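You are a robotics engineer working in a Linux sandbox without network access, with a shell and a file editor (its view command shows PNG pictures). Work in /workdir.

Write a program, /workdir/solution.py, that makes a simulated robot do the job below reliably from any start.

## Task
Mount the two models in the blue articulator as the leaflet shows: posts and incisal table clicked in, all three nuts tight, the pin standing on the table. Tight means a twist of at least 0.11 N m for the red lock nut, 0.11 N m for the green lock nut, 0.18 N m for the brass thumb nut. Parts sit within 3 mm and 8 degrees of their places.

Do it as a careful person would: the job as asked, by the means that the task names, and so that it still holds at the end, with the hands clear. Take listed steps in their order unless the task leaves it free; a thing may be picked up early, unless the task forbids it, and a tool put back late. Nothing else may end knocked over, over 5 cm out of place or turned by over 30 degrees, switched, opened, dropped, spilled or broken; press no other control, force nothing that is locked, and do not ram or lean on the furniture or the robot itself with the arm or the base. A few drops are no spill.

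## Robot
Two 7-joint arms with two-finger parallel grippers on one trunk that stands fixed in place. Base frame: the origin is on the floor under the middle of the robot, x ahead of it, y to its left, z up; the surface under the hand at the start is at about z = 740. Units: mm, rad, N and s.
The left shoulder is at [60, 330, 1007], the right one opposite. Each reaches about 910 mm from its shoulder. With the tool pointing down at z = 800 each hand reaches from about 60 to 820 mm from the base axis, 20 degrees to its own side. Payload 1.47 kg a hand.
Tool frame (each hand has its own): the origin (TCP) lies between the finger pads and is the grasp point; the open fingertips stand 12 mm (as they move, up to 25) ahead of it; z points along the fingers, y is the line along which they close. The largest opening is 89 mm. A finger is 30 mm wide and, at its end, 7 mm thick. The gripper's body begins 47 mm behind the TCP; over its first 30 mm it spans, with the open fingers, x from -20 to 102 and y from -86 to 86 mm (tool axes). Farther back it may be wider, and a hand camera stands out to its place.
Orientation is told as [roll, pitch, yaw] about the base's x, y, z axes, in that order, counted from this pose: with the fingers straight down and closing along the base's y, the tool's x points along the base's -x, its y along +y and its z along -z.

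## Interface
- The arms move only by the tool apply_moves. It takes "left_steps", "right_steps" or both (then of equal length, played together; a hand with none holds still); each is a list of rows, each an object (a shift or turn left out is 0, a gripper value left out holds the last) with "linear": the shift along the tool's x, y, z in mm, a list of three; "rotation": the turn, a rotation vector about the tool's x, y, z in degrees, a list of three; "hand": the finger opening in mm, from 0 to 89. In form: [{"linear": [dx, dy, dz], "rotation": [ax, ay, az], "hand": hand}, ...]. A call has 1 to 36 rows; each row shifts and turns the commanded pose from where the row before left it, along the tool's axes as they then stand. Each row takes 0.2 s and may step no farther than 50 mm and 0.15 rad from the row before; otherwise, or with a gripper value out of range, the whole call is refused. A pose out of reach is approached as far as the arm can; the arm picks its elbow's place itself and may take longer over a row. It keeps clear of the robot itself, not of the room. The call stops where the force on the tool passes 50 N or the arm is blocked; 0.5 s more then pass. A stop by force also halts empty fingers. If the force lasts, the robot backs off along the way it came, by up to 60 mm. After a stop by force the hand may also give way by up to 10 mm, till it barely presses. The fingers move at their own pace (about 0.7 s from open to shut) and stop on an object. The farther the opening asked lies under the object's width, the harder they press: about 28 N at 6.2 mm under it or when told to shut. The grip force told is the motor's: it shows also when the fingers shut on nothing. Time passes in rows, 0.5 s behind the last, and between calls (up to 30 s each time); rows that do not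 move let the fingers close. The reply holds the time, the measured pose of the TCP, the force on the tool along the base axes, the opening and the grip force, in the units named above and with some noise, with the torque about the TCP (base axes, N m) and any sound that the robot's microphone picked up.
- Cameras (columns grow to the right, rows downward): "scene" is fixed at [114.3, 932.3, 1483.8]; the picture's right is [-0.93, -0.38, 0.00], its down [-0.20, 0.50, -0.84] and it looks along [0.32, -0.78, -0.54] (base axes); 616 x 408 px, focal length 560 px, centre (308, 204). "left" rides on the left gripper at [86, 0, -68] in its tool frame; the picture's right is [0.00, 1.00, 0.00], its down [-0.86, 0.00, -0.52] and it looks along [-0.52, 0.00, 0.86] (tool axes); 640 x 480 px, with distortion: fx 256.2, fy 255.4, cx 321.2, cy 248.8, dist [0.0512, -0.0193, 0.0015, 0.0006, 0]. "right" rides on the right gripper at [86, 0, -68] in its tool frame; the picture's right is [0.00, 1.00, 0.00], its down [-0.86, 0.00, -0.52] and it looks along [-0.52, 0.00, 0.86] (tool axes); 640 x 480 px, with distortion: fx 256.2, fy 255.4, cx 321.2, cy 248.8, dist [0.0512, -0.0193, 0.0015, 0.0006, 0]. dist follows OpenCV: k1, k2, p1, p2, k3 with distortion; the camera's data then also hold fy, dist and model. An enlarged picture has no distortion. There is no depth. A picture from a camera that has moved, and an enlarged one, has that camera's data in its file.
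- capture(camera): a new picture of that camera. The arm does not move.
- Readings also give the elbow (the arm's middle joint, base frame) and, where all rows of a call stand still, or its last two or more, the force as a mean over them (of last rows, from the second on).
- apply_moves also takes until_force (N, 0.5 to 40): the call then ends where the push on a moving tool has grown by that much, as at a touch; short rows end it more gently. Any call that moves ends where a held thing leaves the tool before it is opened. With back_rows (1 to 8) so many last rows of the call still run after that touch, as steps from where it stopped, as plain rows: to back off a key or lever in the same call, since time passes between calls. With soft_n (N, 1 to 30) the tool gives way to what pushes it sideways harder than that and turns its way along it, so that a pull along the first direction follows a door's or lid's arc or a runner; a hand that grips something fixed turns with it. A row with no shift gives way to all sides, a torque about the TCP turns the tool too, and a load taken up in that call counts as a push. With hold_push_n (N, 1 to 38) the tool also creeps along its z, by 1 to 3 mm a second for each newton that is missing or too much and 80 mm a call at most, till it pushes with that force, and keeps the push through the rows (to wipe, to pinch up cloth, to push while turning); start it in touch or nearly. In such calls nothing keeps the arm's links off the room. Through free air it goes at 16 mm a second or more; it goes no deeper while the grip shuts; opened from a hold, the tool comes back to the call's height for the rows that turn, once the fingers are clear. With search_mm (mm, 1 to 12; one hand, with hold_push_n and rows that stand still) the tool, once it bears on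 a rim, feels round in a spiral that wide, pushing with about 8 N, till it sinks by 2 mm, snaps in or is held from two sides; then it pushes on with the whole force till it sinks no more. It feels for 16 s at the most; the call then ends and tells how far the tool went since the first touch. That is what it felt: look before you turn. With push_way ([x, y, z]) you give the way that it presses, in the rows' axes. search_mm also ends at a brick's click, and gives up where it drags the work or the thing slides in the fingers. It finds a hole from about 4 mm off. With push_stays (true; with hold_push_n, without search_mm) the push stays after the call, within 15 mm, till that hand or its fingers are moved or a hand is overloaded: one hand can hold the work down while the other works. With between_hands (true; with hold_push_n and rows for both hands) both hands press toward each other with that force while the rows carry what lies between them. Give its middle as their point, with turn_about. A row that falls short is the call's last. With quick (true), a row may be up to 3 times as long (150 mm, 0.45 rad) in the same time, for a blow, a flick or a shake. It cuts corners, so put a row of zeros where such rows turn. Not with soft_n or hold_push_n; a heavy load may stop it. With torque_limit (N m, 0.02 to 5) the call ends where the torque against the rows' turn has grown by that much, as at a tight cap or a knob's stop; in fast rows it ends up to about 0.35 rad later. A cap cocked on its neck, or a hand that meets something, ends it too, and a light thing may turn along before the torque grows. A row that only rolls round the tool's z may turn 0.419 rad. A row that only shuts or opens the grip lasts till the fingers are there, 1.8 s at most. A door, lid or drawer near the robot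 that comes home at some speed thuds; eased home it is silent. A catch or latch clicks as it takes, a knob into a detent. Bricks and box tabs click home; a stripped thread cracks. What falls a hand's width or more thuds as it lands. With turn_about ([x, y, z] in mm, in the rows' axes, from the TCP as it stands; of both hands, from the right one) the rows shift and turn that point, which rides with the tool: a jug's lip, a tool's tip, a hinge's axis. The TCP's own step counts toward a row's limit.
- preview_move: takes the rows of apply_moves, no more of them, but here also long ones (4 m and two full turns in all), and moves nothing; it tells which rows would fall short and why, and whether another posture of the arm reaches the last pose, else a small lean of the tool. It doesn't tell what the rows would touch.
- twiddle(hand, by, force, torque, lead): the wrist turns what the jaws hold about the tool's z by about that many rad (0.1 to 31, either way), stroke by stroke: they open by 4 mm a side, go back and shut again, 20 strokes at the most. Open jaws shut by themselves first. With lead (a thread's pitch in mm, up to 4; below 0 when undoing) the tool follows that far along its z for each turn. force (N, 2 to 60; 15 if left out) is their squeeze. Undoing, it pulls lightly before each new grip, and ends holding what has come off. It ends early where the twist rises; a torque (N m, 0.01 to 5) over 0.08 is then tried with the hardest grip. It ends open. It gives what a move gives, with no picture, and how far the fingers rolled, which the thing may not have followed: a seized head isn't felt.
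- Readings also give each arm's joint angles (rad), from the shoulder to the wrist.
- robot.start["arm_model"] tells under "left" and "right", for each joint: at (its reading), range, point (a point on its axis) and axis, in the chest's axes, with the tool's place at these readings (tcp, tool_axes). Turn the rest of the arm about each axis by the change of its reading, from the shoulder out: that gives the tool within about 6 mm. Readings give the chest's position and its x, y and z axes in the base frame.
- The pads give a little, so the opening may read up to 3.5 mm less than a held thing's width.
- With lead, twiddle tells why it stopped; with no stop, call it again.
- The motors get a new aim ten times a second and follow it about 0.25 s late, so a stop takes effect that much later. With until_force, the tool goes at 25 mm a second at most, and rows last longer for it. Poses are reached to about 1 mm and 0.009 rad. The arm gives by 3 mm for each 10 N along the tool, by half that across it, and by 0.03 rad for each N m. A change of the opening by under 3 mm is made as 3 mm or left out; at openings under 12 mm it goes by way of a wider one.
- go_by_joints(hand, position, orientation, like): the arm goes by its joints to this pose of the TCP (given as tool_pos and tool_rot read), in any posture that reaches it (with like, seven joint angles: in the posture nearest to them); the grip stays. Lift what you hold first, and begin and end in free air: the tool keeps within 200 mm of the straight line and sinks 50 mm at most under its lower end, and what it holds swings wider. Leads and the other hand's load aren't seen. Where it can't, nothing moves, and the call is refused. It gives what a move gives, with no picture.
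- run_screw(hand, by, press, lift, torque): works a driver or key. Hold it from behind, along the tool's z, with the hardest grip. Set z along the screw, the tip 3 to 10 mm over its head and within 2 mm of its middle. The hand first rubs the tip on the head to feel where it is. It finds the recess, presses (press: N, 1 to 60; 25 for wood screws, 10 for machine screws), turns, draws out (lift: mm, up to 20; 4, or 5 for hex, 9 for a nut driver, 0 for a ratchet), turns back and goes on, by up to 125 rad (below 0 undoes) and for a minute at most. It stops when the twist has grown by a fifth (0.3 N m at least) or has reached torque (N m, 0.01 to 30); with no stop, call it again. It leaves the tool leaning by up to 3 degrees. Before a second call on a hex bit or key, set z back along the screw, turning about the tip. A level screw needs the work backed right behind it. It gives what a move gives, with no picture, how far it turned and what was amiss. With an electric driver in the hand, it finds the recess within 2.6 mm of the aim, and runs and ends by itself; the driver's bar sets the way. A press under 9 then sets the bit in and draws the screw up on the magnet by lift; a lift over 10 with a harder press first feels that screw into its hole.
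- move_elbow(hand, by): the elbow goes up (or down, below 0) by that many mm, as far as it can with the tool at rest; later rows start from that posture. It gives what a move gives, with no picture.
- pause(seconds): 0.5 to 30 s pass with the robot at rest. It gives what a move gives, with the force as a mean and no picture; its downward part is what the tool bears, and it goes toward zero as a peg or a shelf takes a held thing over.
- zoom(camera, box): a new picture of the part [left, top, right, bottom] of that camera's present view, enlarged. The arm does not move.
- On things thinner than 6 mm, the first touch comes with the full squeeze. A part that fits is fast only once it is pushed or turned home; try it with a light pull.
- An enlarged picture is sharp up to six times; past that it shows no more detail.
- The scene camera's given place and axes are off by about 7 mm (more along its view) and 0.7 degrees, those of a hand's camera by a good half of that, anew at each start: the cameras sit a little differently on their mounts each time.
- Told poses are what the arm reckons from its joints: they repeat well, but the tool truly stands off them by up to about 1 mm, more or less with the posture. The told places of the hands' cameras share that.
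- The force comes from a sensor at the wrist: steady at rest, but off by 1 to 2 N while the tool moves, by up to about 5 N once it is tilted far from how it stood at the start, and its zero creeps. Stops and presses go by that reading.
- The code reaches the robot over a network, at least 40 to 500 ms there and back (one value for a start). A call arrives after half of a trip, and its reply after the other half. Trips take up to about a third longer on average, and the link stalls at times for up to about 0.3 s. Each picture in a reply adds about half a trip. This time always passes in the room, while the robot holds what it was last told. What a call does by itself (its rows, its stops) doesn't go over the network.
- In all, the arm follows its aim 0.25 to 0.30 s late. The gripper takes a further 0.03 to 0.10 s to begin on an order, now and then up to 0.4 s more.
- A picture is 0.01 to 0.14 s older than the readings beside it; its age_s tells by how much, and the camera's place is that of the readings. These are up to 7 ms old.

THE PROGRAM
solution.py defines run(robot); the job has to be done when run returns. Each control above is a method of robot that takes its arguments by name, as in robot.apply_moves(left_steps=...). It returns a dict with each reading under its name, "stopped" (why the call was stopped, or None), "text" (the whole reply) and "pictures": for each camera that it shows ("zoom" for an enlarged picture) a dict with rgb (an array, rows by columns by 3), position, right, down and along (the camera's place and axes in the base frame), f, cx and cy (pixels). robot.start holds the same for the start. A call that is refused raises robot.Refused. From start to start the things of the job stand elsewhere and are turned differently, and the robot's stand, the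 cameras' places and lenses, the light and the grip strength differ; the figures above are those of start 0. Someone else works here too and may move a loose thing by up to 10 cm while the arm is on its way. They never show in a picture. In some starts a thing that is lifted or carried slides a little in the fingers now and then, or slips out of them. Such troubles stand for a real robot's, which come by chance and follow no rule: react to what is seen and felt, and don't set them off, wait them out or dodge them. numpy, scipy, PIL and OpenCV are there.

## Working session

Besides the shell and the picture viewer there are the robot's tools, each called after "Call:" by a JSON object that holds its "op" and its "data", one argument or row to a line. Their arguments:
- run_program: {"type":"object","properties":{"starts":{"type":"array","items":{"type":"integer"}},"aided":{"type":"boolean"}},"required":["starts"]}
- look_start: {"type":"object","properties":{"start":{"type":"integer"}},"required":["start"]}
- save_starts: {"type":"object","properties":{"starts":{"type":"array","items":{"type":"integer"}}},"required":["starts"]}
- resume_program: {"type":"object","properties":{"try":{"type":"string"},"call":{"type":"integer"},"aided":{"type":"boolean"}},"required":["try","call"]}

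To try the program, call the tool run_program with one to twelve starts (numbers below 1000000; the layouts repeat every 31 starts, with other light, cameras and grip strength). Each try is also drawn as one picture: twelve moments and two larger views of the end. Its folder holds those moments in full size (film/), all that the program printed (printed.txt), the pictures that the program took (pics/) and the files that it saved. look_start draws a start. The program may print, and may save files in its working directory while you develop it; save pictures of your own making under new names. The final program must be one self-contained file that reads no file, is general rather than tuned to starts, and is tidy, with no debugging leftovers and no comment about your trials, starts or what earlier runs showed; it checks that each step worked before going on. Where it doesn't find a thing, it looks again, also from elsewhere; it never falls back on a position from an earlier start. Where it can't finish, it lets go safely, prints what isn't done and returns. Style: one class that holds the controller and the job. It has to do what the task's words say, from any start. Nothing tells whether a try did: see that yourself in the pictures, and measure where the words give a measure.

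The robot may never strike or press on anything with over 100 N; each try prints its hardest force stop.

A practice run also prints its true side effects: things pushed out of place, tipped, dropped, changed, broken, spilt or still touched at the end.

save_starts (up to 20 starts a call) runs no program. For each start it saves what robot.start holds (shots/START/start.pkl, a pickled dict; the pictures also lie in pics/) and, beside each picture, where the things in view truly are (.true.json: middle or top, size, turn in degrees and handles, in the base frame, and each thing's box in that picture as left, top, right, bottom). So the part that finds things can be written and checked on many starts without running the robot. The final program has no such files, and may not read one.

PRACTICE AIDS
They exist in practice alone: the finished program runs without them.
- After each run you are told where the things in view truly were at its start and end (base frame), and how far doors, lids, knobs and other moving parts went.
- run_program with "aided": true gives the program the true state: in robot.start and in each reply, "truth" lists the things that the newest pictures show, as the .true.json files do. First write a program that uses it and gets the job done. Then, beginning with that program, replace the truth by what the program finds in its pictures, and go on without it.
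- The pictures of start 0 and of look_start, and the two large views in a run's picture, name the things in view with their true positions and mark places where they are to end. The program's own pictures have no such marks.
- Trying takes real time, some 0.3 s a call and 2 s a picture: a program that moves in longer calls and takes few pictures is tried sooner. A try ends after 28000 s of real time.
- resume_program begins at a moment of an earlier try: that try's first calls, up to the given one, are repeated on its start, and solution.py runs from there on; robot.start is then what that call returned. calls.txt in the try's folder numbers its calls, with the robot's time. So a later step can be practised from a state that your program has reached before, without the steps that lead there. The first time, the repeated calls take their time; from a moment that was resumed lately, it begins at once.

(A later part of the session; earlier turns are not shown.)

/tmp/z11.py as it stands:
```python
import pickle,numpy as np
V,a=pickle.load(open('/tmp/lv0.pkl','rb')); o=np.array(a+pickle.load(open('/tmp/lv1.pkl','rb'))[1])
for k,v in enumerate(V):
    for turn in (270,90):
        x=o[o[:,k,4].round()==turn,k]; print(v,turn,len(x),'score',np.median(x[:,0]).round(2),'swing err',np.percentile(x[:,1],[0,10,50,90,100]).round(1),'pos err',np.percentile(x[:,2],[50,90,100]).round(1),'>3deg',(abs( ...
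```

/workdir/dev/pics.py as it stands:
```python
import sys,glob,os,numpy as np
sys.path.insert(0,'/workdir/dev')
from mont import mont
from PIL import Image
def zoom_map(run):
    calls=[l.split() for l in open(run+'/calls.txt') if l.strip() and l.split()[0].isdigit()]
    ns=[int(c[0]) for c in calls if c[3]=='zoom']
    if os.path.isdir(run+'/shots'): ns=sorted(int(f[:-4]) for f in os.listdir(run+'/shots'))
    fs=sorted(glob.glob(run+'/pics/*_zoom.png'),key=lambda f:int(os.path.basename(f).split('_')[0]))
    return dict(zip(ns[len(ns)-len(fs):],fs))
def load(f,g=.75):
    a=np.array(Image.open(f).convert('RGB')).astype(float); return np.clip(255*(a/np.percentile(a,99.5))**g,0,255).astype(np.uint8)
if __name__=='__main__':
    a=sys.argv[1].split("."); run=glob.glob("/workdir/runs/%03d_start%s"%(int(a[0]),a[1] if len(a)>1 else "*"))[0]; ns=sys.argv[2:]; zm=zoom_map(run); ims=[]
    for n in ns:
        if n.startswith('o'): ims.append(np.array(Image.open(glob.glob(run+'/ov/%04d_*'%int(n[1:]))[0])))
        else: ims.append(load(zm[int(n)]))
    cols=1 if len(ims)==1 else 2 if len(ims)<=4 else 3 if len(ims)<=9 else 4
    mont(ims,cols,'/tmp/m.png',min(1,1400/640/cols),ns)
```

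```bash
cd /workdir && cat src/c_job.py | sed -n 1,520p
```

```text
GOOD, FAIR = 0.38, 0.3  # shares of a model's edges that a sure and a likely fit meet


class Articulator:
    """The controller of both arms, and the job."""

    def __init__(self, robot):
        self.robot = robot
        self.reading = dict(robot.start)
        self.parts = make_parts()
        self.aim = {hand: self.tool(hand) for hand in SIDE}
        self.mount = {hand: MOUNT for hand in SIDE}
        self.shoulder = {hand: np.add(robot.start['chest position'], robot.start['arm_model'][hand]['point'][0])
                         for hand in SIDE}
        self.lens = {hand: robot.start['pictures'][hand] for hand in SIDE}
        self.parked = set()
        self.where = {}
        self.held = None
        self.mounted = []
        self.racked = set(RACKED)
        self.leeway = {name: 2.3 if name in STACK else 3.5 for name in ORDER}
        self.strangers = np.zeros((0, 3))
        self.misses = []
        self.shaken = False
        self.snapped = False
        self.bias = 0.0

    # ------------------------------------------------------------ moving

    def note(self, reply):
        self.reading.update(reply)
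        self.snapped |= 'snap' in str(reply.get('heard'))
        return reply

    def tool(self, hand):
        T = np.eye(4)
        T[:3, :3] = Rotation.from_euler('xyz', self.reading[hand + '_tool_rot']).as_matrix()
        T[:3, 3] = self.reading[hand + '_tool_pos']
        return T @ DOWN

    def opening(self, hand):
        return self.reading[hand + '_grip_width']

    def force(self, hand):
        return np.array(self.reading[hand + '_contact_force'], float)

    def holding(self, hand):
        return self.held is not None and self.held.hand == hand

    def play(self, hand, poses, grip=None, rest=0, **options):
        """Takes the tool through the poses, one a row. Returns why it was stopped, if it was."""
        poses = list(poses) + [poses[-1] if len(poses) else self.aim[hand]] * rest
        for first in range(0, len(poses), 36):
            rows = []
            for T in poses[first:first + 36]:
                step = inv(self.aim[hand]) @ T
                rows.append({'linear': step[:3, 3].tolist(), 'rotation': (turn_of(step) / DEG).tolist()})
                self.aim[hand] = T
            if grip is not None:
                rows[0]['hand'] = float(np.clip(grip, 0, 89))
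            stopped = self.note(self.robot.apply_moves(**{hand + '_steps': rows}, **options))['stopped']
            distance, angle = gap(self.aim[hand], self.tool(hand))
            if stopped or distance > 2 or angle > 0.015 or 'hold_push_n' in options:
                self.aim[hand] = self.tool(hand)
            if stopped or (distance > 6 or angle > 0.06) and 'hold_push_n' not in options:
                return stopped or 'fell short'
        return None

    def line(self, hand, goal, step=40.0, **options):
        return self.play(hand, between(self.aim[hand], goal, step), **options)

    def approach(self, hand, goal, height):
        """Sinks to about a height over the goal, taking out the lag that friction leaves in the joints."""
        self.line(hand, self.within_reach(hand, raised(goal, max(height + 4, self.aim[hand][2, 3] - goal[2, 3]))), 15)
        for level in height + np.array([4, 2, 1, 0, -0.5, -1, -1.5]):
            stopped = self.line(hand, raised(goal, level), 4, rest=2, until_force=7)
            if stopped:
                return stopped
            miss, self.bias = inv(raised(goal, level)) @ self.tool(hand), np.clip(self.force(hand)[2], -4, 4)
            if level < height + 3 and np.hypot(*(self.tool(hand) - goal)[:2, 3]) < 0.35:
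                break
            self.aim[hand] = raised(goal, level) @ pose(0.6 * miss[:3, 3], 0.6 * turn_of(miss))
        return None

    def grip(self, hand, opening):
        self.play(hand, [], grip=opening, rest=3)

    def slack(self, hand, T):
        """How much farther the arm could stretch at this pose."""
        flange = T[:3, 3] - 247 * T[:3, 2] - self.shoulder[hand]
        along = flange @ T[:3, 2]
        return 631 - np.hypot(along, np.linalg.norm(flange - along * T[:3, 2]) - 76)

    def within_reach(self, hand, T):
        inward = unit((self.shoulder[hand] - T[:3, 3]) * [1, 1, 0])
        for _ in range(4):
            T = pose(inward * max(0.0, -self.slack(hand, T))) @ T
        return T

    def bearing(self, hand, point):
        return np.arctan2(point[1] - self.shoulder[hand][1], point[0] - self.shoulder[hand][0])

    def wrist(self, hand, T):
        """The wrist's turn, from its stop with the camera toward the shoulder."""
        return wrap(SIDE[hand] * (yaw_of(T) - self.bearing(hand, T[:3, 3])) - 155 * DEG) + 155 * DEG

    def bend(self, hand, T):
        """About the sine of the wrist's bend; to get below zero, the forearm tends to roll over."""
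        flange = T[:3, 3] - 247 * T[:3, 2] - self.shoulder[hand]
        span = np.clip(np.linalg.norm(flange), 100, 648)
        pitch = np.arcsin(-unit(flange)[2]) + np.arccos((span ** 2 + 351 ** 2 - 298 ** 2) / (2 * 351 * span))
        return -np.sin(pitch) * T[:3, 2] @ unit(flange * [1, 1, 0]) - np.cos(pitch) * T[2, 2]

    def obstacles(self, *without):
        clouds = [apply(T, self.parts[name].model.cloud) for name, T in self.where.items() if name not in without]
        return np.concatenate(clouds + [self.strangers])

    def distance(self, points, *without):
        """How near the points come to anything, as seen from above."""
        return cKDTree(self.obstacles(*without)[:, :2]).query(points[:, :2])[0].min()

    def route(self, hand, goal, rise, retreat):
        """Up, across and down, with the wrist turning the way round that its joint allows."""
        start = self.aim[hand]
        turned = self.reading[hand + '_joint angles'][6] + np.pi - 15 * DEG
        first = turned + wrap(self.wrist(hand, start) - turned)
        yaws = [self.bearing(hand, T[:3, 3]) + SIDE[hand] * turn
                for T, turn in ((start, first), (goal, self.wrist(hand, goal)))]
        leans = [flat(yaw=-yaw) @ T for yaw, T in zip(yaws, (start, goal))]
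        corners = [start]
        for t in np.linspace(0, 1, 2 + int(max(abs(yaws[1] - yaws[0]) / 0.25, gap(start, goal)[0] / 78))):
            T = flat(yaw=yaws[0] + t * (yaws[1] - yaws[0])) @ leans[0] @ pose(turn=t * turn_of(inv(leans[0]) @ leans[1]))
            T[:3, 3] = start[:3, 3] + t * (goal[:3, 3] - start[:3, 3])
            T[0, 3] -= retreat * min(1.0, 4 * t, 4 - 4 * t)
            if rise:
                T[2, 3] = max(start[2, 3], goal[2, 3]) + rise
            corners.append(self.within_reach(hand, T))
        corners.append(goal)
        return [T for A, B in zip(corners, corners[1:]) if np.dot(gap(A, B), [1, 100]) > 0.01 for T in between(A, B)]

    def fly(self, hand, goal, grip=None):
        """Goes to a pose in free air, by the lowest route that keeps clear of everything."""
        cloud, opening = self.obstacles(), max(self.opening(hand), grip or 0)
        load = self.holding(hand) and (cKDTree(cloud), apply(self.held.pose, self.parts[self.held.name].model.cloud[::3]))

        def clearance(T):
            free = min(hand_clearance(T, opening, cloud), *heights(T, opening))
            if load:
                points = apply(T, load[1])
                free = min(free, load[0].query(points, distance_upper_bound=40)[0].min(), points[:, 2].min() - TABLE)
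            return free

        ends = [(T, clearance(T) - 1) for T in (self.aim[hand], goal)]

        def surplus(T):
            """The clearance beyond what is wanted; next to a cramped start or goal that is less."""
            return clearance(T) - min(18.0, *(free + np.dot(gap(T, end), [0.15, 15]) for end, free in ends))

        best, path = -np.inf, []
        for rise, retreat in ((0, 0), (1, 0), (30, 0), (60, 0), (95, 0), (60, 70), (130, 0), (110, 80), (170, 130)):
            poses = self.route(hand, goal, rise, retreat)
            worst = min((surplus(T) for A, B in zip([self.aim[hand]] + poses, poses) for T in between(A, B, 14, 0.05)),
                        default=0.0)
            if worst - 0.01 * rise > best:
                best, path = worst - 0.01 * rise, poses
            if worst >= 0:
                break
        stopped = self.play(hand, path, grip=grip, rest=2)
        if not stopped and gap(self.tool(hand), goal)[0] > 1.5:
            stopped = self.line(hand, goal, rest=2)
        return not stopped and np.dot(gap(self.tool(hand), goal), [1, 100]) < 8

    def travel(self, hand, goal, grip=None):
        """Takes a hand to a pose over the work, with the other one out of its way. Tells if it got there."""
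        self.park('left' if hand == 'right' else 'right')
        for _ in range(2):
            if self.twisted(hand):
                self.note(self.robot.move_elbow(hand=hand, by=150))
                self.aim[hand] = self.tool(hand)
            if self.twisted(hand, 1.9 if self.holding(hand) else 1.0):
                self.park(hand)
            self.parked.discard(hand)
            arrived = self.fly(hand, goal, grip)
            if not self.twisted(hand, 1.9):
                break
        return arrived

    def twisted(self, hand, limit=1.0):
        return np.abs(np.take(self.reading[hand + '_joint angles'], [2, 4])).max() > limit

    def park(self, hand):
        """Takes a hand aside and, if its arm has wound itself up, back to a plain posture."""
        rest = tool_pose(self.shoulder[hand] + (400, 200 * SIDE[hand], -20), 120 * DEG * SIDE[hand])
        if hand in self.parked:
            return
        if self.tool(hand)[2, 3] < rest[2, 3] + 40:
            self.fly(hand, rest)
        if self.twisted(hand) or gap(self.tool(hand), rest)[0] > 10:
            try:
                self.note(self.robot.go_by_joints(hand=hand, position=rest[:3, 3].tolist(),
                                                  orientation=[0, 0, yaw_of(rest)], like=PLAIN_POSTURE))
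                self.aim[hand] = self.tool(hand)
            except self.robot.Refused:
                self.fly(hand, rest)
        self.parked.add(hand)

    # ------------------------------------------------------------ looking

    def pixels(self, hand, T, points):
        """Where points would lie in the hand camera's whole picture with the tool at T."""
        lens, d = self.lens[hand], apply(inv(T @ self.mount[hand]), points)
        xy = d[:, :2] / np.maximum(d[:, 2:], 1.0)
        r2 = np.minimum((xy ** 2).sum(1, keepdims=True), 2.5)
        return xy * (1 + lens['dist'][0] * r2 + lens['dist'][1] * r2 ** 2) * lens['f'] + [lens['cx'], lens['cy']]

    def shoot(self, hand, points, margin=0.0, name=None):
        """An enlarged picture of the points and a margin round them, with what could hide the named part in it."""
        T, size = self.tool(hand), np.array(self.lens[hand]['rgb'].shape[1::-1])
        pixels = self.pixels(hand, T, np.concatenate([points + d for d in np.r_[np.eye(3)[:2], -np.eye(3)[:2]] * margin]))
        low, high = pixels.min(0) - 3, pixels.max(0) + 3
        half = size * np.clip(((high - low) / size).max(), 1 / 6, 1) / 2
        middle = np.clip((low + high) / 2, half, size - half)
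        area = np.round(np.r_[middle - half, middle + half]).astype(int).tolist()
        picture = self.robot.zoom(camera=hand, box=area)['pictures']['zoom']
        axes = np.stack([picture['right'], picture['down'], picture['along']], 1)
        T[:3, :3] = Rotation.from_matrix(axes @ MOUNT[:3, :3].T).as_matrix()
        carried = {self.held.name: T @ self.held.pose} if self.holding(hand) else {}
        others = [(self.parts[other].model, at) for other, at in {**self.where, **carried}.items()
                  if other != name and np.linalg.norm(at[:2, 3] - points[:, :2].mean(0)) < 200]
        return SimpleNamespace(hand=hand, tool=T, camera=T @ self.mount[hand], f=picture['f'], cx=picture['cx'],
                               cy=picture['cy'], image=cv2.GaussianBlur(picture['rgb'].astype(np.float32), (0, 0), 1.0),
                               others=[(finger_model(round(self.opening(hand))), T)] + others)

    def wide_view(self, hand):
        view = self.shoot(hand, apply(self.tool(hand), [(0, 0, 200)]), 900)
        view.tones = tones(view)
        return view

    def measure(self, hand, name, guess, span=4.0, swing=6 * DEG, doubt=(0.6, 0.004)):
        """Fits a part within span and swing of a guess; doubt is that in its height and lean."""
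        p = self.parts[name]
        shot = self.shoot(hand, apply(guess, p.model.corners), span + 2, name)
        step = max(1.0, span / 9)
        turn = 1.6 * step / np.linalg.norm((p.model.high - p.model.low)[:2] / 2.4)
        count = int(min(swing, np.pi / p.fold) / turn + 0.5) if p.fold else 0
        poses = [about(guess, guess[:3, 3], (0, 0, k * turn)) for k in range(-count, count + 1)]
        spread = (3, 3, doubt[0], doubt[1], doubt[1], 0.1 if p.fold else 1e-4)
        fits = [refine([shot], p.model, T, spread, 1.5 * step)
                for T in search([shot], p.model, poses, lattice(np.eye(3)[:2], span, step), step)]
        return max(fits, key=lambda fit: fit[1], default=(guess, 0.0)) + (shot,)

    def fit_held(self, shot, guess, span, swing, keep, skews=(0,)):
        """The best fit of the held part, slid by span and swung by swing degrees at most between the pads.

        Returns its worth, which also grows with how much of the part it shows, its pose and its score.
        """
        p, step, closing = self.parts[self.held.name], max(1.0, span / 14), shot.tool[:3, 1]
        pads = apply(shot.tool, (0, 0, fingertip(self.opening(shot.hand)) - self.held.hold.depth / 2))
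        poses = [about(guess, pads, (closing * a + np.cross(closing, guess[:3, 2]) * b) * DEG)
                 for a in range(-swing, swing + 1, 3) for b in skews]
        spread = (1, 1, 0.6, 0.03, 0.03, 0.04 if p.fold else 1e-4)
        starts = [guess] + search([shot], p.model, poses, lattice(shot.tool[:3, [0, 2]].T, span, step), step, keep)
        fits = [refine([shot], p.model, T, spread, 2.0) for T in starts]
        return max(((score * shown([shot], p.model, T) ** 0.5 * (1.05 if T is fits[0][0] else 1), T, score)
                    for T, score in fits), key=lambda fit: fit[0])

    def measure_held(self, hand):
        """Finds how the part sits between the fingers, looking again if it has moved far. Returns the score."""
        name = self.held.name
        skews = range(-8, 9, 2) if self.parts[name].tall else (0,)
        for _ in range(3):
            shot = self.shoot(hand, apply(self.tool(hand) @ self.held.pose, self.parts[name].model.corners), 7, name)
            guess = shot.tool @ self.held.pose
            near = self.fit_held(shot, guess, 6, 12, 3, skews)
            far = self.fit_held(shot, self.fit_held(shot, guess, 21, 27, 6)[1], 5, 12, 3, skews)
            _, T, score = far if far[0] > 1.1 * near[0] else near
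            self.held.pose = inv(shot.tool) @ T
            if np.dot(gap(guess, T), [1, 30]) < 4:
                break
        return score

    def go_round(self, hand, points, distance):
        """Stops the hand at up to five poses round the points, from which its camera sees them ahead of the fingers."""
        middle, cloud = (points.min(0) + points.max(0)) / 2, self.obstacles()
        sight = apply(self.mount[hand], (0, -0.17 * distance, 0.985 * distance))
        for turn, tilts in ((25, (-15, -25)), (85, (10, -5, -20)), (150, (0, 20, 35, 50)), (225, (20, 35, 5, 50)),
                            (295, (-10, 5, -25))):
            for tilt in tilts:
                T = tool_pose(middle, self.bearing(hand, middle) + SIDE[hand] * turn * DEG, tilt * DEG)
                T = self.within_reach(hand, T @ pose(-sight))
                pixels = self.pixels(hand, T, points)
                seen = (pixels > 10).all() and (pixels < (630, 340)).all()
                if seen and 10 * DEG < self.wrist(hand, T) < 320 * DEG and hand_clearance(T, 89, cloud) > 25:
                    if self.travel(hand, T, 89):
                        yield T
                    break

    def calibrate(self, hand):
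        """Finds how the camera sits on the hand, from views of the frame all round."""
        frame, shots = self.parts['frame'].model, []
        for _ in self.go_round(hand, apply(self.where['frame'], frame.corners), 240):
            guess = shots[-1].seen if shots else self.where['frame']
            T, _, shot = self.measure(hand, 'frame', guess, 18, 6 * DEG, (5, 0.015))
            shot.seen, score = refine([shot], frame, T, (3, 3, 5, 0.02, 0.02, 0.02))
            shot.edges = find_edges(shot, frame, shot.seen, 0.8)
            shots += [shot] * int(score > 0.4)
        if len(shots) < 3:
            return False
        start, mount = flat(*shots[0].seen[:2, 3], TABLE, yaw_of(shots[0].seen)), self.mount[hand]

        def errors(x):
            return np.concatenate([edge_errors(s.edges, start @ flat(*x[6:10]),
                                               pose(x[10 + 3 * k:13 + 3 * k]) @ s.tool @ mount @ pose(x[:3], x[3:6]))
                                   for k, s in enumerate(shots)])

        spread = np.r_[4, 4, 5, 0.008, 0.008, 0.008, 20, 20, 0.2, 0.1, np.full(3 * len(shots), 0.25)]
        x = np.zeros(len(spread))
        for tolerance in (15, 5, 1.5, 0.5, 0.3):
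            x, score = solve(errors, [s.edges for s in shots], x, spread, tolerance)
        if score > 0.4:
            self.mount[hand], self.where['frame'] = mount @ pose(x[:3], x[3:6]), start @ flat(*x[6:10])
        return score > 0.4

    # ------------------------------------------------------------ finding

    def survey(self, names, everywhere=False):
        """Looks over the table for these parts, first where the first one was. Returns the views, and what is missing."""
        before, quality, views = dict(self.where), dict.fromkeys(names, 0.0), []
        stations = [('left', 420, 150), ('left', 680, 150), ('right', 420, -290), ('right', 680, -290)]
        if not everywhere and names[0] in before:
            stations.sort(key=lambda s: np.linalg.norm(before[names[0]][:2, 3] - s[1:] - (60, 0)))
        further = [('right', 540, -70), ('left', 540, 330), ('right', 540, -460), ('left', 330, -60)]
        for hand, x, y in stations + further:
            if min(quality.values()) > 0.2 and (len(views) >= len(stations) or not everywhere):
                break
            T = tool_pose((0, 0, 0), np.pi, 27 * DEG)
            T = self.within_reach(hand, pose((x, y, TABLE + 380) - apply(T, self.mount[hand][:3, 3])) @ T)
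            if not self.travel(hand, T, None if self.holding(hand) else 89):
                continue
            view = self.wide_view(hand)
            views.append(view)
            for name in names:
                p = self.parts[name]
                for likeness, guess in spots(view, p.model, p.colour, p.fold):
                    if name == 'rack':
                        likeness *= self.rack_signs(view, guess, before)
                    known = quality[name] > 0.3 and gap(guess, self.where[name])[0] < 25
                    taken = not everywhere and name in ORDER and self.distance(guess[None, :3, 3], name) < 8
                    if likeness > max(0.35, quality[name]) and not known and not taken:
                        swing = 12 * DEG if np.ptp(p.model.corners) > 100 else np.pi
                        T, score, _ = self.measure(hand, name, guess, 16, swing, (3, 0.01))
                        if score > (FAIR if everywhere else GOOD) and likeness * score > quality[name]:
                            quality[name] = likeness * score
                            self.settle(name, self.face_rack(hand, upright(T)) if name == 'rack' else upright(T))
        return views, [name for name in names if not quality[name]]

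    def rack_signs(self, view, guess, before):
        """What tells the rack from other white bars: its last place, or else the colours of its posts."""
        if 'rack' in before:
            return 1.5 * (gap(guess, before['rack'])[0] < 190)
        heads = apply(guess, [[(x, y, 71) for x in range(-64, 65, 4) for y in (-12, -4, 4, 12)]])
        masks = [painted(view, self.parts[name].colour).astype(np.float32) for name in POSTS]
        return 0.9 * sum(min(1.0, 30 * sample(mask, project(view, heads)[0]).mean()) for mask in masks)

    def face_rack(self, hand, T):
        """The rack's pose, turned the way round in which the parts that it holds fit best."""
        for name in self.racked:
            self.where.pop(name, None)
        return max((T, T @ flat(yaw=np.pi)), key=lambda T: sum(
            self.measure(hand, name, T @ RACKED[name], 3, 0)[1] for name in self.racked))

    def settle(self, name, T):
        """Notes where a part stands, and with it what it carries."""
        if name == 'frame':
            self.where.update({rider: T @ inv(self.where[name]) @ self.where[rider] for rider in self.mounted})
        if name == 'rack':
            self.where.update({rider: T @ RACKED[rider] for rider in self.racked})
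        self.where[name] = T

    def map_table(self, names):
        """Finds these parts, and takes everything else on the table as something to keep clear of."""
        views, missing = self.survey(names, everywhere=True)
        if missing:
            raise RuntimeError('cannot find the ' + ' or the '.join(missing))
        self.strangers = relief(views, [(self.parts[name].model, self.where[name]) for name in names])

    def hunt(self, name, place):
        """Looks round a place for a part, whichever way up it may lie. Tells if it is found."""
        p, place = self.parts[name], np.r_[place[:2], TABLE]
        hand = max(SIDE, key=lambda hand: self.slack(hand, tool_pose(place, 0)))
        alike = [(self.parts[other].model, T) for other, T in self.where.items()
                 if other != name and self.parts[other].colour == p.colour]
        alike += [(MOUTH, self.where['rack'] @ RACKED[post]) for post in POSTS if p.colour == 'black']
        views = [self.wide_view(hand) for _ in self.go_round(hand, place + lattice(np.eye(3)[:2], 40, 40), 280)]
        found = lumps(views, p.colour, alike, self.obstacles(name)) if len(views) > 1 else []
        found = [(np.linalg.norm(point - place) - 25 * np.log(size), point) for point, size in found
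                 if cKDTree(self.strangers[:, :2]).query(point[:2])[0] > 6]
        for _, point in sorted(found, key=lambda f: f[0])[:3]:
            reach = np.linalg.norm(p.model.corners - p.head, axis=1).max() + 6
            ring = point + np.c_[circle(reach, corners=8), np.zeros(8)]
            shots = [self.shoot(hand, ring, 0, name) for _ in self.go_round(hand, point + 0.6 * (ring - point), 220)]
            shots.sort(key=lambda shot: unit(point - shot.camera[:3, 3])[2])
            T, score = fit_any_way(shots, p.model, p.fold, p.head, point) if len(shots) > 1 else (None, 0.0)
            if score > GOOD:
                self.racked.discard(name)
                self.where[name] = upright(T) if standing(T) else T
                return True
        return False

    def sight(self, name, fallen):
        """Looks over the table for a standing part. A fallen one may only seem to stand, so it is looked at all round."""
        missing = self.survey([name])[1]
        if fallen and not missing:
            self.hunt(name, self.where[name][:3, 3])
        return not missing

    def find(self, name, fallen=False):
        """Looks for a part that has been moved, on its own or with the rack, or that has fallen."""
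        last = apply(self.where[name], self.parts[name].model.middle)
        if name in self.racked:
            self.survey(['rack'])
            if np.linalg.norm(apply(self.where[name], self.parts[name].model.middle) - last) > 6:
                return
        places = sorted(product((450, 690), (-280, 0, 280)), key=lambda place: np.linalg.norm(last[:2] - place))
        ways = [partial(self.hunt, name, place) for place in [last] + places + [last] if name in ORDER]
        if name not in RACKED:
            ways.insert(int(fallen), partial(self.sight, name, fallen))
            ways.append(partial(self.sight, name, fallen))
        if not any(way() for way in ways):
            raise RuntimeError(f'cannot find the {name}')

    def locate(self, hand, name):
        """Measures a part from where the hand is. Tells if it was there; if not, it is looked for."""
        guess = self.where[name]
        doubt = (0.6, 0.004) if standing(guess) else (0.8, 0.03)
        for span, swing in ((5, 6), (16, 25), (45, 45))[:3 if name == 'frame' else 2 - tumbled(guess)]:
            T, score, _ = self.measure(hand, name, guess, span, swing * DEG, doubt)
            if score > (FAIR if tumbled(guess) else GOOD):
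                if not tumbled(guess) or gap(T, guess)[0] >= 2:
                    self.settle(name, upright(T) if standing(guess) else T)
                return True
        self.find(name, tumbled(guess))
        return False

    # ------------------------------------------------------------ choosing a grasp

    def awkwardness(self, hand, T, opening, lift, cloud):
        """What speaks against gripping or letting go at this pose, coming from above; inf if it can't be done."""
        lean, (tips, body) = lean_of(T @ DOWN) / DEG, heights(T, opening)
        if lean > 80 or tips < 0.3 or body < 3:
            return np.inf
        slack, wrist = min(self.slack(hand, T), self.slack(hand, raised(T, lift))), abs(self.wrist(hand, T) / DEG - 166)
        if slack < 0 or wrist > 156 - max(0.0, lean - 25):
            return np.inf
        cloud = cloud[cloud[:, 2] > TABLE + min(tips, body) - 2]
        free = min(body + 10, *(hand_clearance(raised(T, h), opening, cloud) for h in (0, 8, 20, lift)))
        if free < 1.5:
            return np.inf
        strain = 0.25 * max(0.0, lean - 48) + 0.15 * max(0.0, wrist - 125) + 60 * max(0.0, -self.bend(hand, T))
        return lean / 2 + 60 / free + 30 / (slack + 8) + strain

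    def best_target(self, name, hand, hold, G, targets, cloud, limit=np.inf):
        """The cost and pose of the best target for a part in the grasp G, if one comes under the limit."""
        p, best = self.parts[name], (limit, None)
        for target in targets:
            cost = drawback(p, target)
            if cost < best[0]:
                cost += self.awkwardness(hand, target @ G, hold.gape - 1, max(40, p.entry + 8), cloud)
                best = (cost, target) if cost < best[0] else best
        return best

    def plan(self, name, source, targets, ways, limit=np.inf, beside=()):
        """The handiest hand, and of the ways a hold and grasp, to take a part from its source to a target.

        At the target, the parts named in beside are known to leave room for the fingers.
        """
        clouds = [self.obstacles() if tumbled(source) else self.obstacles(name), self.obstacles(name, *beside)]
        near = [cloud[np.linalg.norm(cloud[:, :2] - T[:2, 3], axis=1) < 340]
                for cloud, T in zip(clouds, [source] + targets)]
        best = None
        for (hold, G), hand in product(ways, SIDE):
            cost = (hand in self.parked) + 0.7 * min(gap(self.aim[hand], source @ G)[1], 1.0)
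            opening, least = hold.width + 11 if tumbled(source) else hold.gape + 4, lean_of(source @ G @ DOWN) / DEG / 2
            cost += self.awkwardness(hand, source @ G, opening, 40, near[0]) if cost + least < limit else np.inf
            if cost < limit:
                cost += 30 * sum(np.dot(gap(source @ G, T), [1, 60]) < 16 for T in self.misses)
                more, target = self.best_target(name, hand, hold, squared(hold, G), targets, near[1], limit - cost)
                if target is not None:
                    limit = cost + more
                    best = SimpleNamespace(cost=limit, name=name, hand=hand, hold=hold, grasp=G, opening=opening,
                                           target=target)
        return best

    def seats(self, name):
        """All the poses that count as a part's seat."""
        fold = self.parts[name].fold or 12
        return [self.where['frame'] @ self.parts[name].seat @ flat(yaw=2 * np.pi * k / fold) for k in range(fold)]

    def nearest_seat(self, name):
        return min(self.seats(name), key=lambda T: gap(T, self.where[name])[1])

    def plan_mounting(self, name, source, tilt):
        """A grasp that takes a part straight to its seat. Of parts that lie tumbled, only tall ones go that way."""
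        p = self.parts[name]
        ways = grasps(p.grips, tilt)
        if tumbled(source):
            ways = [(hold, G) for hold in (p.grips + p.spare) * p.tall for hold, G in pinches(hold, source)
                    if lean_of(G @ DOWN) < (tilt + 9) * DEG]
        return self.plan(name, source, self.seats(name), ways, beside=STACK * (name in STACK))

    def plan_righting(self, name, asides=(0,)):
        """The grasp and the landing at a free place that bring a tumbled or hemmed-in part nearest to upright."""
        p, source, best = self.parts[name], self.where[name], None
        for spots, hold in product(islice(self.clearings(name), 4), p.grips + p.spare):
            ways = pinches(hold, source, asides)
            best = ways and self.plan(name, source, landings(p, hold, spots), ways, best.cost if best else np.inf) or best
        return best

    def plan_moving(self, name, shun):
        """A grasp and a free place for a part: clear of the shunned points, or else one to mount it from."""
```

```bash
cd /workdir && cat src/c_job.py | sed -n 520,990p; cat src/e_run.py
```

```text
        """A grasp and a free place for a part: clear of the shunned points, or else one to mount it from."""
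        p = self.parts[name]
        for spots in self.clearings(name, shun):
            if not len(shun):
                spots = [T for T in spots if self.plan_mounting(name, T, 0)]
            plan = spots and self.plan(name, self.where[name], spots, grasps(p.grips + p.spare, 64))
            if plan:
                return plan
        return None

    def plan_nudge(self, name):
        """The hand, its first pose and the shift of a push with shut fingers that takes a part into the open."""
        points, others = apply(self.where[name], self.parts[name].model.cloud), self.obstacles(name)
        middle, cloud = points.mean(0), self.obstacles()
        beneath = (cKDTree(points[:, :2]).query(others[:, :2])[0] < 2) & (others[:, 2] < middle[2])
        level = others[beneath, 2].max(initial=TABLE) + 2
        walls, ground = cKDTree(others[others[:, 2] > level]), cKDTree(others[:, :2])
        tightest = min(3.0, walls.query(points)[0].min() - 1)

        def merit(shift):
            room = ground.query((points + shift)[:, :2])[0].min()
            reach = max(self.slack(hand, tool_pose(middle + shift + (0, 0, 50), 0)) for hand in SIDE)
            return min(room, 45) + min(reach, 20) - 0.1 * np.linalg.norm(shift)

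        shifts = np.concatenate([circle(length, corners=18) for length in (35, 60, 85)]) @ np.eye(2, 3)
        for shift in sorted(shifts, key=merit, reverse=True):
            if min(walls.query(points + t * shift)[0].min() for t in np.linspace(0, 1, 20)) < tightest:
                continue
            offers = []
            for yaw, tilt in product(range(0, 360, 20), (0, 20, -20, 40, -40)):
                T = tool_pose(middle, yaw * DEG, tilt * DEG) @ pose((np.sign(tilt) * 12, 0, -fingertip(0)))
                T = raised(T, level - TABLE - heights(T, 0)[0])
                while min(hand_clearance(raised(T, h), 0, points) for h in (0, 8, 20)) < 4:
                    T = pose(-3 * unit(shift)) @ T
                offers += [(self.awkwardness(hand, T, 0, 40, cloud), hand, T) for hand in SIDE]
            for cost, hand, T in sorted(offers, key=lambda offer: offer[0])[:12]:
                cost += sum(self.awkwardness(hand, pose(t * shift) @ T, 0, 40, others) for t in (0.33, 0.67, 1))
                if cost < np.inf:
                    return hand, T, shift
        raise RuntimeError(f'cannot get hold of the {name}')

    def clearings(self, name, shun=()):
        """Free places for a part in easy reach, best first, each as its poses at twelve turns."""
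        places = np.array(list(product(range(390, 640, 20), range(-380, 340, 20))), float)
        cloud, m = np.concatenate([self.obstacles(name), *shun]), self.parts[name].model
        room = cKDTree(cloud[:, :2]).query(places)[0] - max(np.linalg.norm(m.corners[:, :2], axis=1).max(), m.middle[2])
        merit = np.where(room > 8, np.minimum(room, 55), -np.inf)
        merit -= 0.08 * np.linalg.norm(places - (480, self.where['frame'][1, 3] / 2), axis=1)
        while np.isfinite(merit.max()):
            place = places[merit.argmax()]
            merit[np.linalg.norm(places - place, axis=1) < 70] = -np.inf
            yield [flat(*place, TABLE, yaw * DEG) for yaw in range(0, 360, 30)]

    # ------------------------------------------------------------ handling

    def push(self, hand, force, **options):
        """Presses straight down for a moment, giving way sideways."""
        options = options or {'soft_n': 2 if force > 10 else 1}
        return self.play(hand, [], rest=10, hold_push_n=float(np.clip(force + self.bias, 1, 38)),
                         push_way=(-self.aim[hand][2, :3]).tolist(), **options)

    def touch(self, hand, goal, height, force=5):
        """Sinks from a height over the goal till something bears the hand."""
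        return (self.approach(hand, goal, height)
                or self.line(hand, raised(goal, -8), 1.5, until_force=force))

    def rise(self, hand, height, **options):
        return self.line(hand, self.within_reach(hand, raised(self.aim[hand], height)), 10, rest=1, **options)

    def pick(self, plan):
        """Looks at the part once more and grips it. Tells if the fingers have it."""
        name, hand, hold = plan.name, plan.hand, plan.hold
        seen, cloud = self.where[name], self.obstacles()
        lookouts = [self.within_reach(hand, raised(seen @ plan.grasp, height)) for height in range(75, 180, 20)]
        self.travel(hand, max(lookouts, key=lambda T: min(12, hand_clearance(T, 89, cloud))), 89)
        if not self.locate(hand, name):
            return False
        goal = self.where[name] @ plan.grasp
        if np.dot(gap(seen, self.where[name]), [1, 40]) > 8 or self.slack(hand, raised(goal, 40)) < -5:
            return False
        self.grip(hand, plan.opening)
        self.fly(hand, raised(goal, 40))
        stopped = self.line(hand, goal, 5, until_force=6, rest=1)
        if not stopped:
            self.grip(hand, hold.width - 9)  # shut on nothing, the fingers would swing into the table
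            if -5 < self.opening(hand) - hold.width < 2.5:
                self.grip(hand, 0)
                self.held = SimpleNamespace(name=name, hand=hand, hold=hold, source=self.where.pop(name))
                self.held.pose = inv(squared(hold, inv(self.held.source) @ self.tool(hand)))
                self.racked.discard(name)
                return True
            self.grip(hand, plan.opening)
        self.misses.append(goal)
        self.shaken |= name in ORDER and self.near_frame(name, 150 if stopped else 45)
        self.rise(hand, 60)
        return False

    def lift(self):
        """Raises the held part and tells if it came along. A post that slides between the pads is set back."""
        name, hand, source, start = self.held.name, self.held.hand, self.held.source, self.aim[self.held.hand]
        self.rise(hand, 40)
        if name not in POSTS or tumbled(source) or self.opening(hand) < self.held.hold.width - 4:
            return True
        if self.measure_held(hand) > GOOD and self.offset(source)[0] > 27:
            return True
        self.line(hand, start, 4, until_force=4)
        self.let_go()
        self.where[name] = source
        self.misses.append(start)
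        return False

    def still_held(self):
        """Tells if the part is between the fingers. If it has gone, it is looked for."""
        name, hand = self.held.name, self.held.hand
        if self.opening(hand) < self.held.hold.width - 4:
            self.grip(hand, 0)
        if self.opening(hand) > 3:
            return True
        self.where[name], self.held = upright(self.tool(hand) @ self.held.pose), None
        self.shaken |= self.near_frame(name, 45)
        self.find(name, fallen=True)
        self.shaken |= self.near_frame(name, 15)
        return False

    def near_frame(self, name, distance):
        frame, points = (apply(self.where[n], self.parts[n].model.cloud)[:, :2] for n in ('frame', name))
        return cKDTree(frame).query(points)[0].min() < distance

    def carry(self, target):
        """Takes the held part over a target and finds how it sits in the fingers. Tells if it is still held."""
        hand, height = self.held.hand, max(55, self.parts[self.held.name].entry + 20)
        if not self.still_held():
            return False
        arrived = self.travel(hand, self.within_reach(hand, raised(target @ inv(self.held.pose), height)))
        if not self.still_held():
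            return False
        self.held.sure = self.measure_held(hand) > GOOD and arrived
        return True

    def let_go(self, lift=True):
        name, hand = self.held.name, self.held.hand
        self.where[name] = self.tool(hand) @ self.held.pose
        self.grip(hand, self.held.hold.gape)
        self.held = None
        if lift:
            self.rise(hand, 35)
            self.rise(hand, 35)
            self.grip(hand, 89)

    def put_down(self, target):
        """Sets the held part on the table, and looks how it has come to rest."""
        name, hand = self.held.name, self.held.hand
        if self.carry(target):
            self.touch(hand, target @ inv(self.held.pose), 8, 4)
            if self.still_held():
                self.let_go()
                if standing(self.where[name]):
                    self.where[name] = upright(self.where[name])
                else:
                    self.find(name, fallen=True)

    def put_back(self):
        """Gets rid of the held part, at a free place."""
        name, hand, hold, cloud = self.held.name, self.held.hand, self.held.hold, self.obstacles()
        offers = [self.best_target(name, hand, hold, inv(self.held.pose), landings(self.parts[name], hold, spots), cloud)
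                  for spots in islice(self.clearings(name), 4)]
        self.put_down(min(offers + [(1e6, self.held.source)], key=lambda offer: offer[0])[1])

    def nudge(self, name):
        """Pushes a part that can't be gripped where it lies into the open, and looks how it has come to rest."""
        hand, start, shift = self.plan_nudge(name)
        self.travel(hand, self.within_reach(hand, raised(start, 45)), 0)
        if not self.approach(hand, start, 2):
            self.line(hand, pose(shift) @ start, 4, until_force=6)
            self.where[name] = pose((self.tool(hand) - start)[:3, 3] * [1, 1, 0]) @ self.where[name]
        self.rise(hand, 45)
        self.find(name, fallen=True)

    def set_aside(self, name, shun=()):
        """Moves a part to a free place, setting it upright as far as the hand can."""
        plan = self.plan_righting(name) if tumbled(self.where[name]) else self.plan_moving(name, shun)
        plan = plan or self.plan_righting(name, (-10, 10))
        if not plan and name in self.racked:
            raise RuntimeError(f'cannot get the {name} out of the rack')
        if not plan:
            self.nudge(name)
        elif self.pick(plan) and self.lift():
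            self.put_down(plan.target)

    # ------------------------------------------------------------ bringing the frame within reach

    def workable(self, frame, margin):
        """Tells if a hand can stand straight over each lock nut with the frame at this pose."""
        over = [frame @ self.parts[name].seat @ grasp(self.parts[name].grips[0], 0) for name in ('green nut', 'red nut')]
        return all(max(self.slack(hand, raised(T, 40)) for hand in SIDE) > margin for T in over)

    def plan_shift(self):
        """The shortest way to a workable pose of the frame: that pose, the ground swept and the parts in the way."""
        frame, outline = self.where['frame'], self.parts['frame'].model.cloud
        outline, best = outline[outline[:, 2] < 3], None
        loose = [name for name in self.where if name not in self.mounted and name not in self.racked and name != 'frame']
        clouds = {name: apply(self.where[name], self.parts[name].model.cloud) for name in loose}
        fixed = cKDTree(np.r_[self.strangers, clouds.pop('rack')][:, :2])
        trees = {name: cKDTree(cloud[:, :2]) for name, cloud in clouds.items()}
        steps = product(range(-150, 1, 5), range(-90, 91, 10), range(-20, 21, 10))
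        for cost, (x, y, yaw) in sorted((np.hypot(x, y) + 0.8 * abs(yaw), (x, y, yaw)) for x, y, yaw in steps):
            if best and cost > best[0]:
                break
            goal = pose((x, y, 0)) @ frame @ flat(yaw=yaw * DEG)
            if not self.workable(goal, 5):
                continue
            swept = np.concatenate([apply(T, outline) for T in between(frame, goal, 15) or [goal]])
            if fixed.query(swept[:, :2], distance_upper_bound=14)[0].min() > 14:
                blockers = [name for name, tree in trees.items()
                            if tree.query(swept[:, :2], distance_upper_bound=14)[0].min() < 14]
                if not best or cost + 30 * len(blockers) < best[0]:
                    best = (cost + 30 * len(blockers), goal, swept, blockers)
        if not best:
            raise RuntimeError('there is no room for the frame within reach')
        return best[1:]

    def shift_frame(self):
        """Slides the frame toward the robot, by a socket or a post, if its lock nuts would be out of reach."""
        for _ in range(10):
            if self.workable(self.where['frame'], -5 if self.mounted else 1) or 'red nut' in self.mounted:
                return
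            goal, swept, blockers = self.plan_shift()
            if blockers:
                self.set_aside(blockers[0], [swept])
                continue
            handles = self.parts['frame'].grips if 'red post' in self.mounted else self.parts['frame'].spare
            plan = self.plan('frame', self.where['frame'], [goal], grasps(handles, 32), beside=self.mounted)
            if not plan:
                break
            if self.pick(plan):
                self.line(plan.hand, goal @ inv(self.held.pose), 3, rest=2)
                moved, self.where['frame'] = self.tool(plan.hand) @ self.held.pose, self.held.source
                self.grip(plan.hand, plan.hold.width + 10)
                self.held = None
                self.settle('frame', upright(moved))
                self.rise(plan.hand, 75)
                self.grip(plan.hand, 89)
                self.locate(plan.hand, 'frame')
        raise RuntimeError('cannot bring the frame within reach')

    # ------------------------------------------------------------ mounting

    def offset(self, seat):
        """How far the held part stands above its seat, and how far to the side."""
        shift = (inv(seat) @ self.tool(self.held.hand) @ self.held.pose)[:3, 3]
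        return shift[2], np.hypot(*shift[:2])

    def true_seat(self, hand, name, place):
        """A part's seat, shifted as far as the part that it goes onto stands off its own."""
        seat, base = self.where['frame'] @ place, BASES.get(name)
        if not base:
            return seat
        T, score, shot = self.measure(hand, base, self.where[base], 3, 3 * DEG, (0.6, 0.01))
        if score > GOOD + 0.1 and shown([shot], self.parts[base].model, T) > 70:
            self.where[base] = T
        point = raised(seat, self.parts[name].snug - 4)[:3, 3]
        shift = apply(self.where[base] @ inv(self.nearest_seat(base)), point) - point
        return pose(np.clip(shift, -3, 3) * [1, 1, 0]) @ seat

    def set_in(self, plan):
        """Lowers the held part into its seat. Tells if it went down as far as it should; if not, it is put back."""
        name, hand, p = plan.name, plan.hand, self.parts[plan.name]
        place, force = inv(self.where['frame']) @ plan.target, 3 if name in THREADS or name == 'pin' else 8
        for attempt in range(6):
            if not self.carry(self.where['frame'] @ place):
                return False
            if not self.held.sure:
                break
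            if not self.locate(hand, 'frame'):
                continue
            seat = self.true_seat(hand, name, place)
            goal, highest = seat @ inv(self.held.pose), p.rest + max(p.doubt, 1.2 + 0.2 * attempt)
            if self.slack(hand, raised(goal, p.entry + 6)) < -5:
                break
            self.touch(hand, goal, p.snug)
            if not self.still_held():
                return False
            if self.offset(seat)[1] > max(6, p.doubt + 2):
                self.rise(hand, 20)
                break
            self.push(hand, force)
            crosswise = name == 'white plate' and 2.5 < self.offset(seat)[0] < 6.5
            caught = self.offset(seat)[0] > highest + (name not in POSTS) and not crosswise
            if caught and (attempt and name != 'pin' or name in POSTS):
                self.push(hand, 10, search_mm=4)
                self.push(hand, force)
            if not self.still_held():
                return False
            high, aside = self.offset(seat)
            if p.rest * (name not in CLICKS) - max(2, p.doubt) < high < highest and aside < max(3.5, p.doubt):
                return True
            self.rise(hand, p.entry + 10 - min(high, p.entry))
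            if crosswise:
                place = min((place @ flat(yaw=way * np.pi / 2) for way in (-1, 1)), key=lambda T: abs(
                    self.wrist(hand, self.where['frame'] @ T @ inv(self.held.pose)) - 165 * DEG))
        self.put_back()
        return False

    def centre_pin(self, hand):
        """Eases the held pin off the table and stands it in the middle; the upper arm follows along its axles."""
        shift = (self.where['frame'] @ self.parts['pin'].seat - self.tool(hand) @ self.held.pose)[:3, 3]
        if np.hypot(*shift[:2]) > 1:
            self.touch(hand, pose(shift) @ self.tool(hand), 4, 3)

    def feel_top(self, name, top):
        """Sets nearly shut fingers on a face of a mounted part. Returns the hand, and the pose for a seated part."""
        face, cloud = self.where['frame'] @ self.parts[name].seat, self.obstacles(name, BASES.get(name))
        poses = [face @ tool_pose((0, 0, top + fingertip(8)), turn * DEG)
                 for turn in ((90, 270) if name in POSTS else (0, 90, 180, 270))]

        def cost(hand, T):
            at_a_pinch = 300 - self.slack(hand, T) + abs(self.wrist(hand, T) - np.pi) / DEG
            effort = 5 * (hand in self.parked) + gap(self.aim[hand], T)[1]
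            return min(self.awkwardness(hand, T, 8, 30, cloud), at_a_pinch) + effort

        hand, goal = min(product(SIDE, poses), key=lambda way: cost(*way))
        self.travel(hand, self.within_reach(hand, raised(goal, 45)))
        self.grip(hand, 8)
        self.touch(hand, goal, 16)
        return hand, goal

    def press_home(self, name):
        """Presses a part from above, harder and harder, till it clicks."""
        for _ in range(3):
            if self.snapped:
                break
            hand, _ = self.feel_top(name, CLICKS[name])
            for force in (12, 22, 31, 38, 38):
                if not self.snapped:
                    self.push(hand, force)
            self.push(hand, 1, soft_n=2)
            self.grip(hand, 14)
            self.rise(hand, 35)
            self.rise(hand, 35, grip=89)
            self.locate(hand, 'frame')
        return self.snapped

    def roll(self, hand, angle, step, **options):
        turns = np.linspace(0, angle, int(abs(angle) / step) + 2)[1:]
        return self.play(hand, [self.aim[hand] @ flat(yaw=turn) for turn in turns], **options)

    def tighten(self, hand, name):
        """Runs a nut down its stud and gives it its twist. Tells if it is then down and tight."""
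        (pitch, twist), hold = THREADS[name], self.parts[name].grips[0]
        nut = (self.where['frame'] @ self.parts[name].seat)[:3, 3]
        height = self.where[name][2, 3] + hold.floor + fingertip(hold.width)
        axis = tool_pose((*nut[:2], height), self.bearing(hand, nut) + SIDE[hand] * 165 * DEG)
        if hand in self.parked or self.tool(hand)[2, 3] > height + 30:
            self.travel(hand, raised(axis, 35))
        self.grip(hand, hold.width + 14)
        self.play(hand, self.route(hand, axis, 0, 0), rest=2)
        self.grip(hand, 0)
        self.push(hand, 3)
        for _ in range(4):
            reply = self.note(self.robot.twiddle(hand=hand, by=31, force=15, torque=0.08, lead=pitch))
            self.aim[hand] = self.tool(hand)
            if reply['stopped'] or self.aim[hand][2, 3] < height - self.parts[name].rest - 2:
                break
        tight = False
        for _ in range(4):
            self.grip(hand, hold.width + 12)
            self.roll(hand, -0.9, 0.2)
            self.grip(hand, 0)
            self.push(hand, 8, soft_n=2)
            tight = 'torque' in str(self.roll(hand, 0.87, 0.025, hold_push_n=8, torque_limit=twist))
            if tight:
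                break
        self.grip(hand, hold.width + 12)
        self.rise(hand, 35)
        self.rise(hand, 35, grip=89)
        self.locate(hand, 'frame')
        hand, goal = self.feel_top(name, 14.2)
        high = self.tool(hand)[2, 3] - goal[2, 3]
        self.where[name] = raised(self.nearest_seat(name), np.clip(high, 0, 12))
        self.rise(hand, 35)
        self.rise(hand, 35, grip=89)
        return tight and abs(high) < 3.2

    def sits(self, name):
        """Tells if a part is seen in its seat, level and true to within its leeway, in mm and degrees."""
        hand = next(hand for hand in SIDE if hand not in self.parked)
        self.locate(hand, 'frame')
        seat, leeway = self.nearest_seat(name), self.leeway[name]
        T, score, _ = self.measure(hand, name, seat, 4, doubt=(1.5, 0.02))
        if score < FAIR:
            self.where[name] = seat
            return not self.shaken
        (distance, angle), self.where[name] = gap(T, seat), T
        return distance < leeway and lean_of(T) < leeway * DEG and angle < 2 * leeway * DEG

    def review(self):
        """After a fall near the frame: clears it of strays, then checks that the top of its stack is in place."""
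        strays = [name for name in ORDER if name not in self.mounted and name != 'pin' and self.near_frame(name, 2)]
        if strays:
            return self.set_aside(strays[-1])
        for name in [name for name in STACK if name in self.mounted][-1:]:
            seat = self.nearest_seat(name)
            hand = max(SIDE, key=lambda hand: self.slack(hand, tool_pose(seat[:3, 3], 0)))
            next(self.go_round(hand, apply(seat, self.parts[name].model.corners), 200), None)
            if not self.sits(name) and not THREADS.keys() & self.mounted:
                self.mounted.remove(name)
                return self.find(name, fallen=True)
        self.shaken = False

    def install(self, name):
        """Tries once to take a part to its seat and to fasten it there."""
        self.shift_frame()
        plan = self.plan_mounting(name, self.where[name], self.parts[name].tilt)
        if not plan:
            return self.set_aside(name)
        if not (self.pick(plan) and self.lift()):
            return
        self.snapped = False
        if not self.set_in(plan):
            return
        if name == 'pin':
            self.centre_pin(plan.hand)
        self.let_go(lift=name not in THREADS)
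        if name in THREADS and not (self.tighten(plan.hand, name) or self.tighten(plan.hand, name)):
            raise RuntimeError(f'the {name} does not tighten')
        if name in CLICKS and not self.press_home(name):
            raise RuntimeError(f'the {name} does not click in')
        if self.sits(name) or name in CLICKS or name in THREADS:
            self.mounted.append(name)
        self.leeway[name] = min(3.5, self.leeway[name] + 0.4)

    def assemble(self):
        """Mounts the parts in the leaflet's order."""
        attempts = dict.fromkeys(ORDER, 0)
        while len(self.mounted) < len(ORDER):
            name = next(name for name in ORDER if name not in self.mounted)
            attempts[name] += 1
            if attempts[name] > 20:
                raise RuntimeError(f'the {name} does not go into its seat')
            if self.shaken:
                self.review()
            else:
                self.install(name)

    def prepare(self):
        """Finds the frame, calibrates both cameras on it, and then finds all the rest."""
        for hand in SIDE:
            self.park(hand)
        self.map_table(['frame'])
        for hand in SIDE:
            for _ in range(3):
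                if self.calibrate(hand):
                    break
                self.survey(['frame'])
        self.map_table([name for name in self.parts if name not in RACKED])

    def run(self):
        try:
            self.prepare()
            self.assemble()
            print('All parts are mounted.')
        except Exception as trouble:
            print(f'Stopped: {trouble}. Not done:', ', '.join(name for name in ORDER if name not in self.mounted))
        with suppress(RuntimeError, self.robot.Refused):
            if self.held:
                self.put_back()
        for hand in SIDE:
            self.park(hand)


def run(robot):
    Articulator(robot).run()
```

```bash
cd /workdir && cp solution_v9.py solution.py && cat /tmp/z7.py; export OMP_NUM_THREADS=1; V="[(0,11.4),(0,11.6),(0,11.8),(1.2,11.6)]"; (timeout 550 python3 /tmp/z10.py 0 "$V" & timeout 550 python3 /tmp/z10.py 1 "$V"; wait); python3 /tmp/z11.py
```

```text
import sys; sys.path.insert(0,'/workdir/dev')
from off import *
import re,os
def cases(name):
    for r in sorted(glob.glob('/workdir/runs/04[24679]_start*')+glob.glob('/workdir/runs/05[038]_start*')):
        if not os.path.exists(r+'/log.txt'): continue
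        run,st=map(int,r.split('/')[-1].split('_start'))
        for blk in open(r+'/log.txt').read().split('==== ')[1:]:
            m=re.search(r'#(\d+) held %s (\S+) change \[(.*?)\] rpy\[(.*?)\]'%name,blk)
            if m and blk.startswith(name):
                c=int(re.search(r'call (\d+)',blk)[1]); n=int(m[1])
                while os.path.exists(f'{r}/shots/{n-1}.pkl'): n-=1
                yield run,st,c,n
def setup(run,st,c,n):
    a=state(run,st,c); s=load_shot(run,st,n); d=s.d; a.held=SimpleNamespace(**d['held']); a.reading[a.held.hand+'_grip_width']=d['opening']
    t=[t for k,t in d['truth'].items() if k in TRUE and TRUE[k][0]==a.held.name][0]
    return a,s,t
if __name__=='__main__':
  out=[]
  for key in list(cases('lower model'))[int(sys.argv[1])::2]:
    try: a,s,t=setup(*key)
    except Exception as e: continue
    m=a.parts['lower model'].model; g=s.tool@a.held.pose
    near=a.fit_held(s,g,6,12,3); far=a.fit_held(s,a.fit_held(s,g,21,27,6)[1],5,12,3)
    T,sc=refine([s],m,g,(1,1,.6,.002,.002,.04),2.0); stiff=(sc*shown([s],m,T)**.5,T,sc)
    out.append((key,g,t,stiff,near,far,a.held.hold.turn))
  pickle.dump(out,open(f'/tmp/lm{sys.argv[1]}.pkl','wb'))Traceback (most recent call last):
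  File "/tmp/z11.py", line 5, in <module>
    x=o[o[:,k,4].round()==turn,k]; print(v,turn,len(x),'score',np.median(x[:,0]).round(2),'swing err',np.percentile(x[:,1],[0,10,50,90,100]).round(1),'pos err',np.percentile(x[:,2],[50,90,100]).round(1),'>3deg',(abs(x[:,1])>3).sum())
        ~^^^^^^^
IndexError: too many indices for array: array is 1-dimensional, but 3 were indexed
```

```bash
cd /workdir && cat dev/off.py; cat dev/x.py | head -30
```

```text
import sys,pickle,glob
sys.path.insert(0,'/workdir'); sys.path.insert(0,'/workdir/dev')
from solution import *
from PIL import Image
def state(run,start,n=None):
    fs=sorted(glob.glob(f'/workdir/runs/{run:03d}_start{start}/st/*.pkl'),key=lambda f:int(f.split('/')[-1][:-4]))
    f=fs[-1] if n is None else [f for f in fs if int(f.split('/')[-1][:-4])<=n][-1]
    d=pickle.load(open(f,'rb')); a=Articulator(SimpleNamespace(start=d['start']))
    for k,v in d['attrs'].items(): setattr(a,k,v)
    a.racked-=set(a.mounted); a.truth=d['truth']; return a
def topview(a,extra=(),out='/tmp/m.png'):
    im=np.full((730,1200,3),255,np.uint8)
    def dots(P,c):
        for x,y,z in P[np.argsort(P[:,2])]: cv2.circle(im,(int(540-y),int(1000-x)),2,c or (255,int(max(0,220-3*(z-740))),0),-1)
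    dots(a.strangers,None)
    for n,T in a.where.items(): dots(apply(T,a.parts[n].model.cloud),(0,0,200))
    for P in extra: dots(P,(0,160,0))
    Image.fromarray(im[100:,100:1100]).save(out)
from pics import zoom_map
def load_shot(run,start,n,wide=False):
    r=f'/workdir/runs/{run:03d}_start{start}'; d=pickle.load(open(f'{r}/shots/{n}.pkl','rb')); s=SimpleNamespace(**d['shot'])
    s.image=cv2.GaussianBlur(np.array(Image.open(zoom_map(r)[n]).convert('RGB')).astype(np.float32),(0,0),1.0)
    s.others=[(finger_model(round(d['opening'])),s.tool)]; s.d=d
    if wide: s.tones=tones(s)
    return s
def wides(run,start,lo,hi):
    r=f'/workdir/runs/{run:03d}_start{start}'
    ns=[n for n in zoom_map(r) if lo<=n<=hi and pickle.load(open(f'{r}/shots/{n}.pkl','rb'))['shot']['f']<300]
    return [load_shot(run,start,n,True) for n in ns]
def run(robot):
    d=Dev(robot)
    def job():
        d.prepare()
        for name in ORDER[:3]:
            for _ in range(2):
                if name not in d.mounted: d.install(name)
    d.go(job)
```

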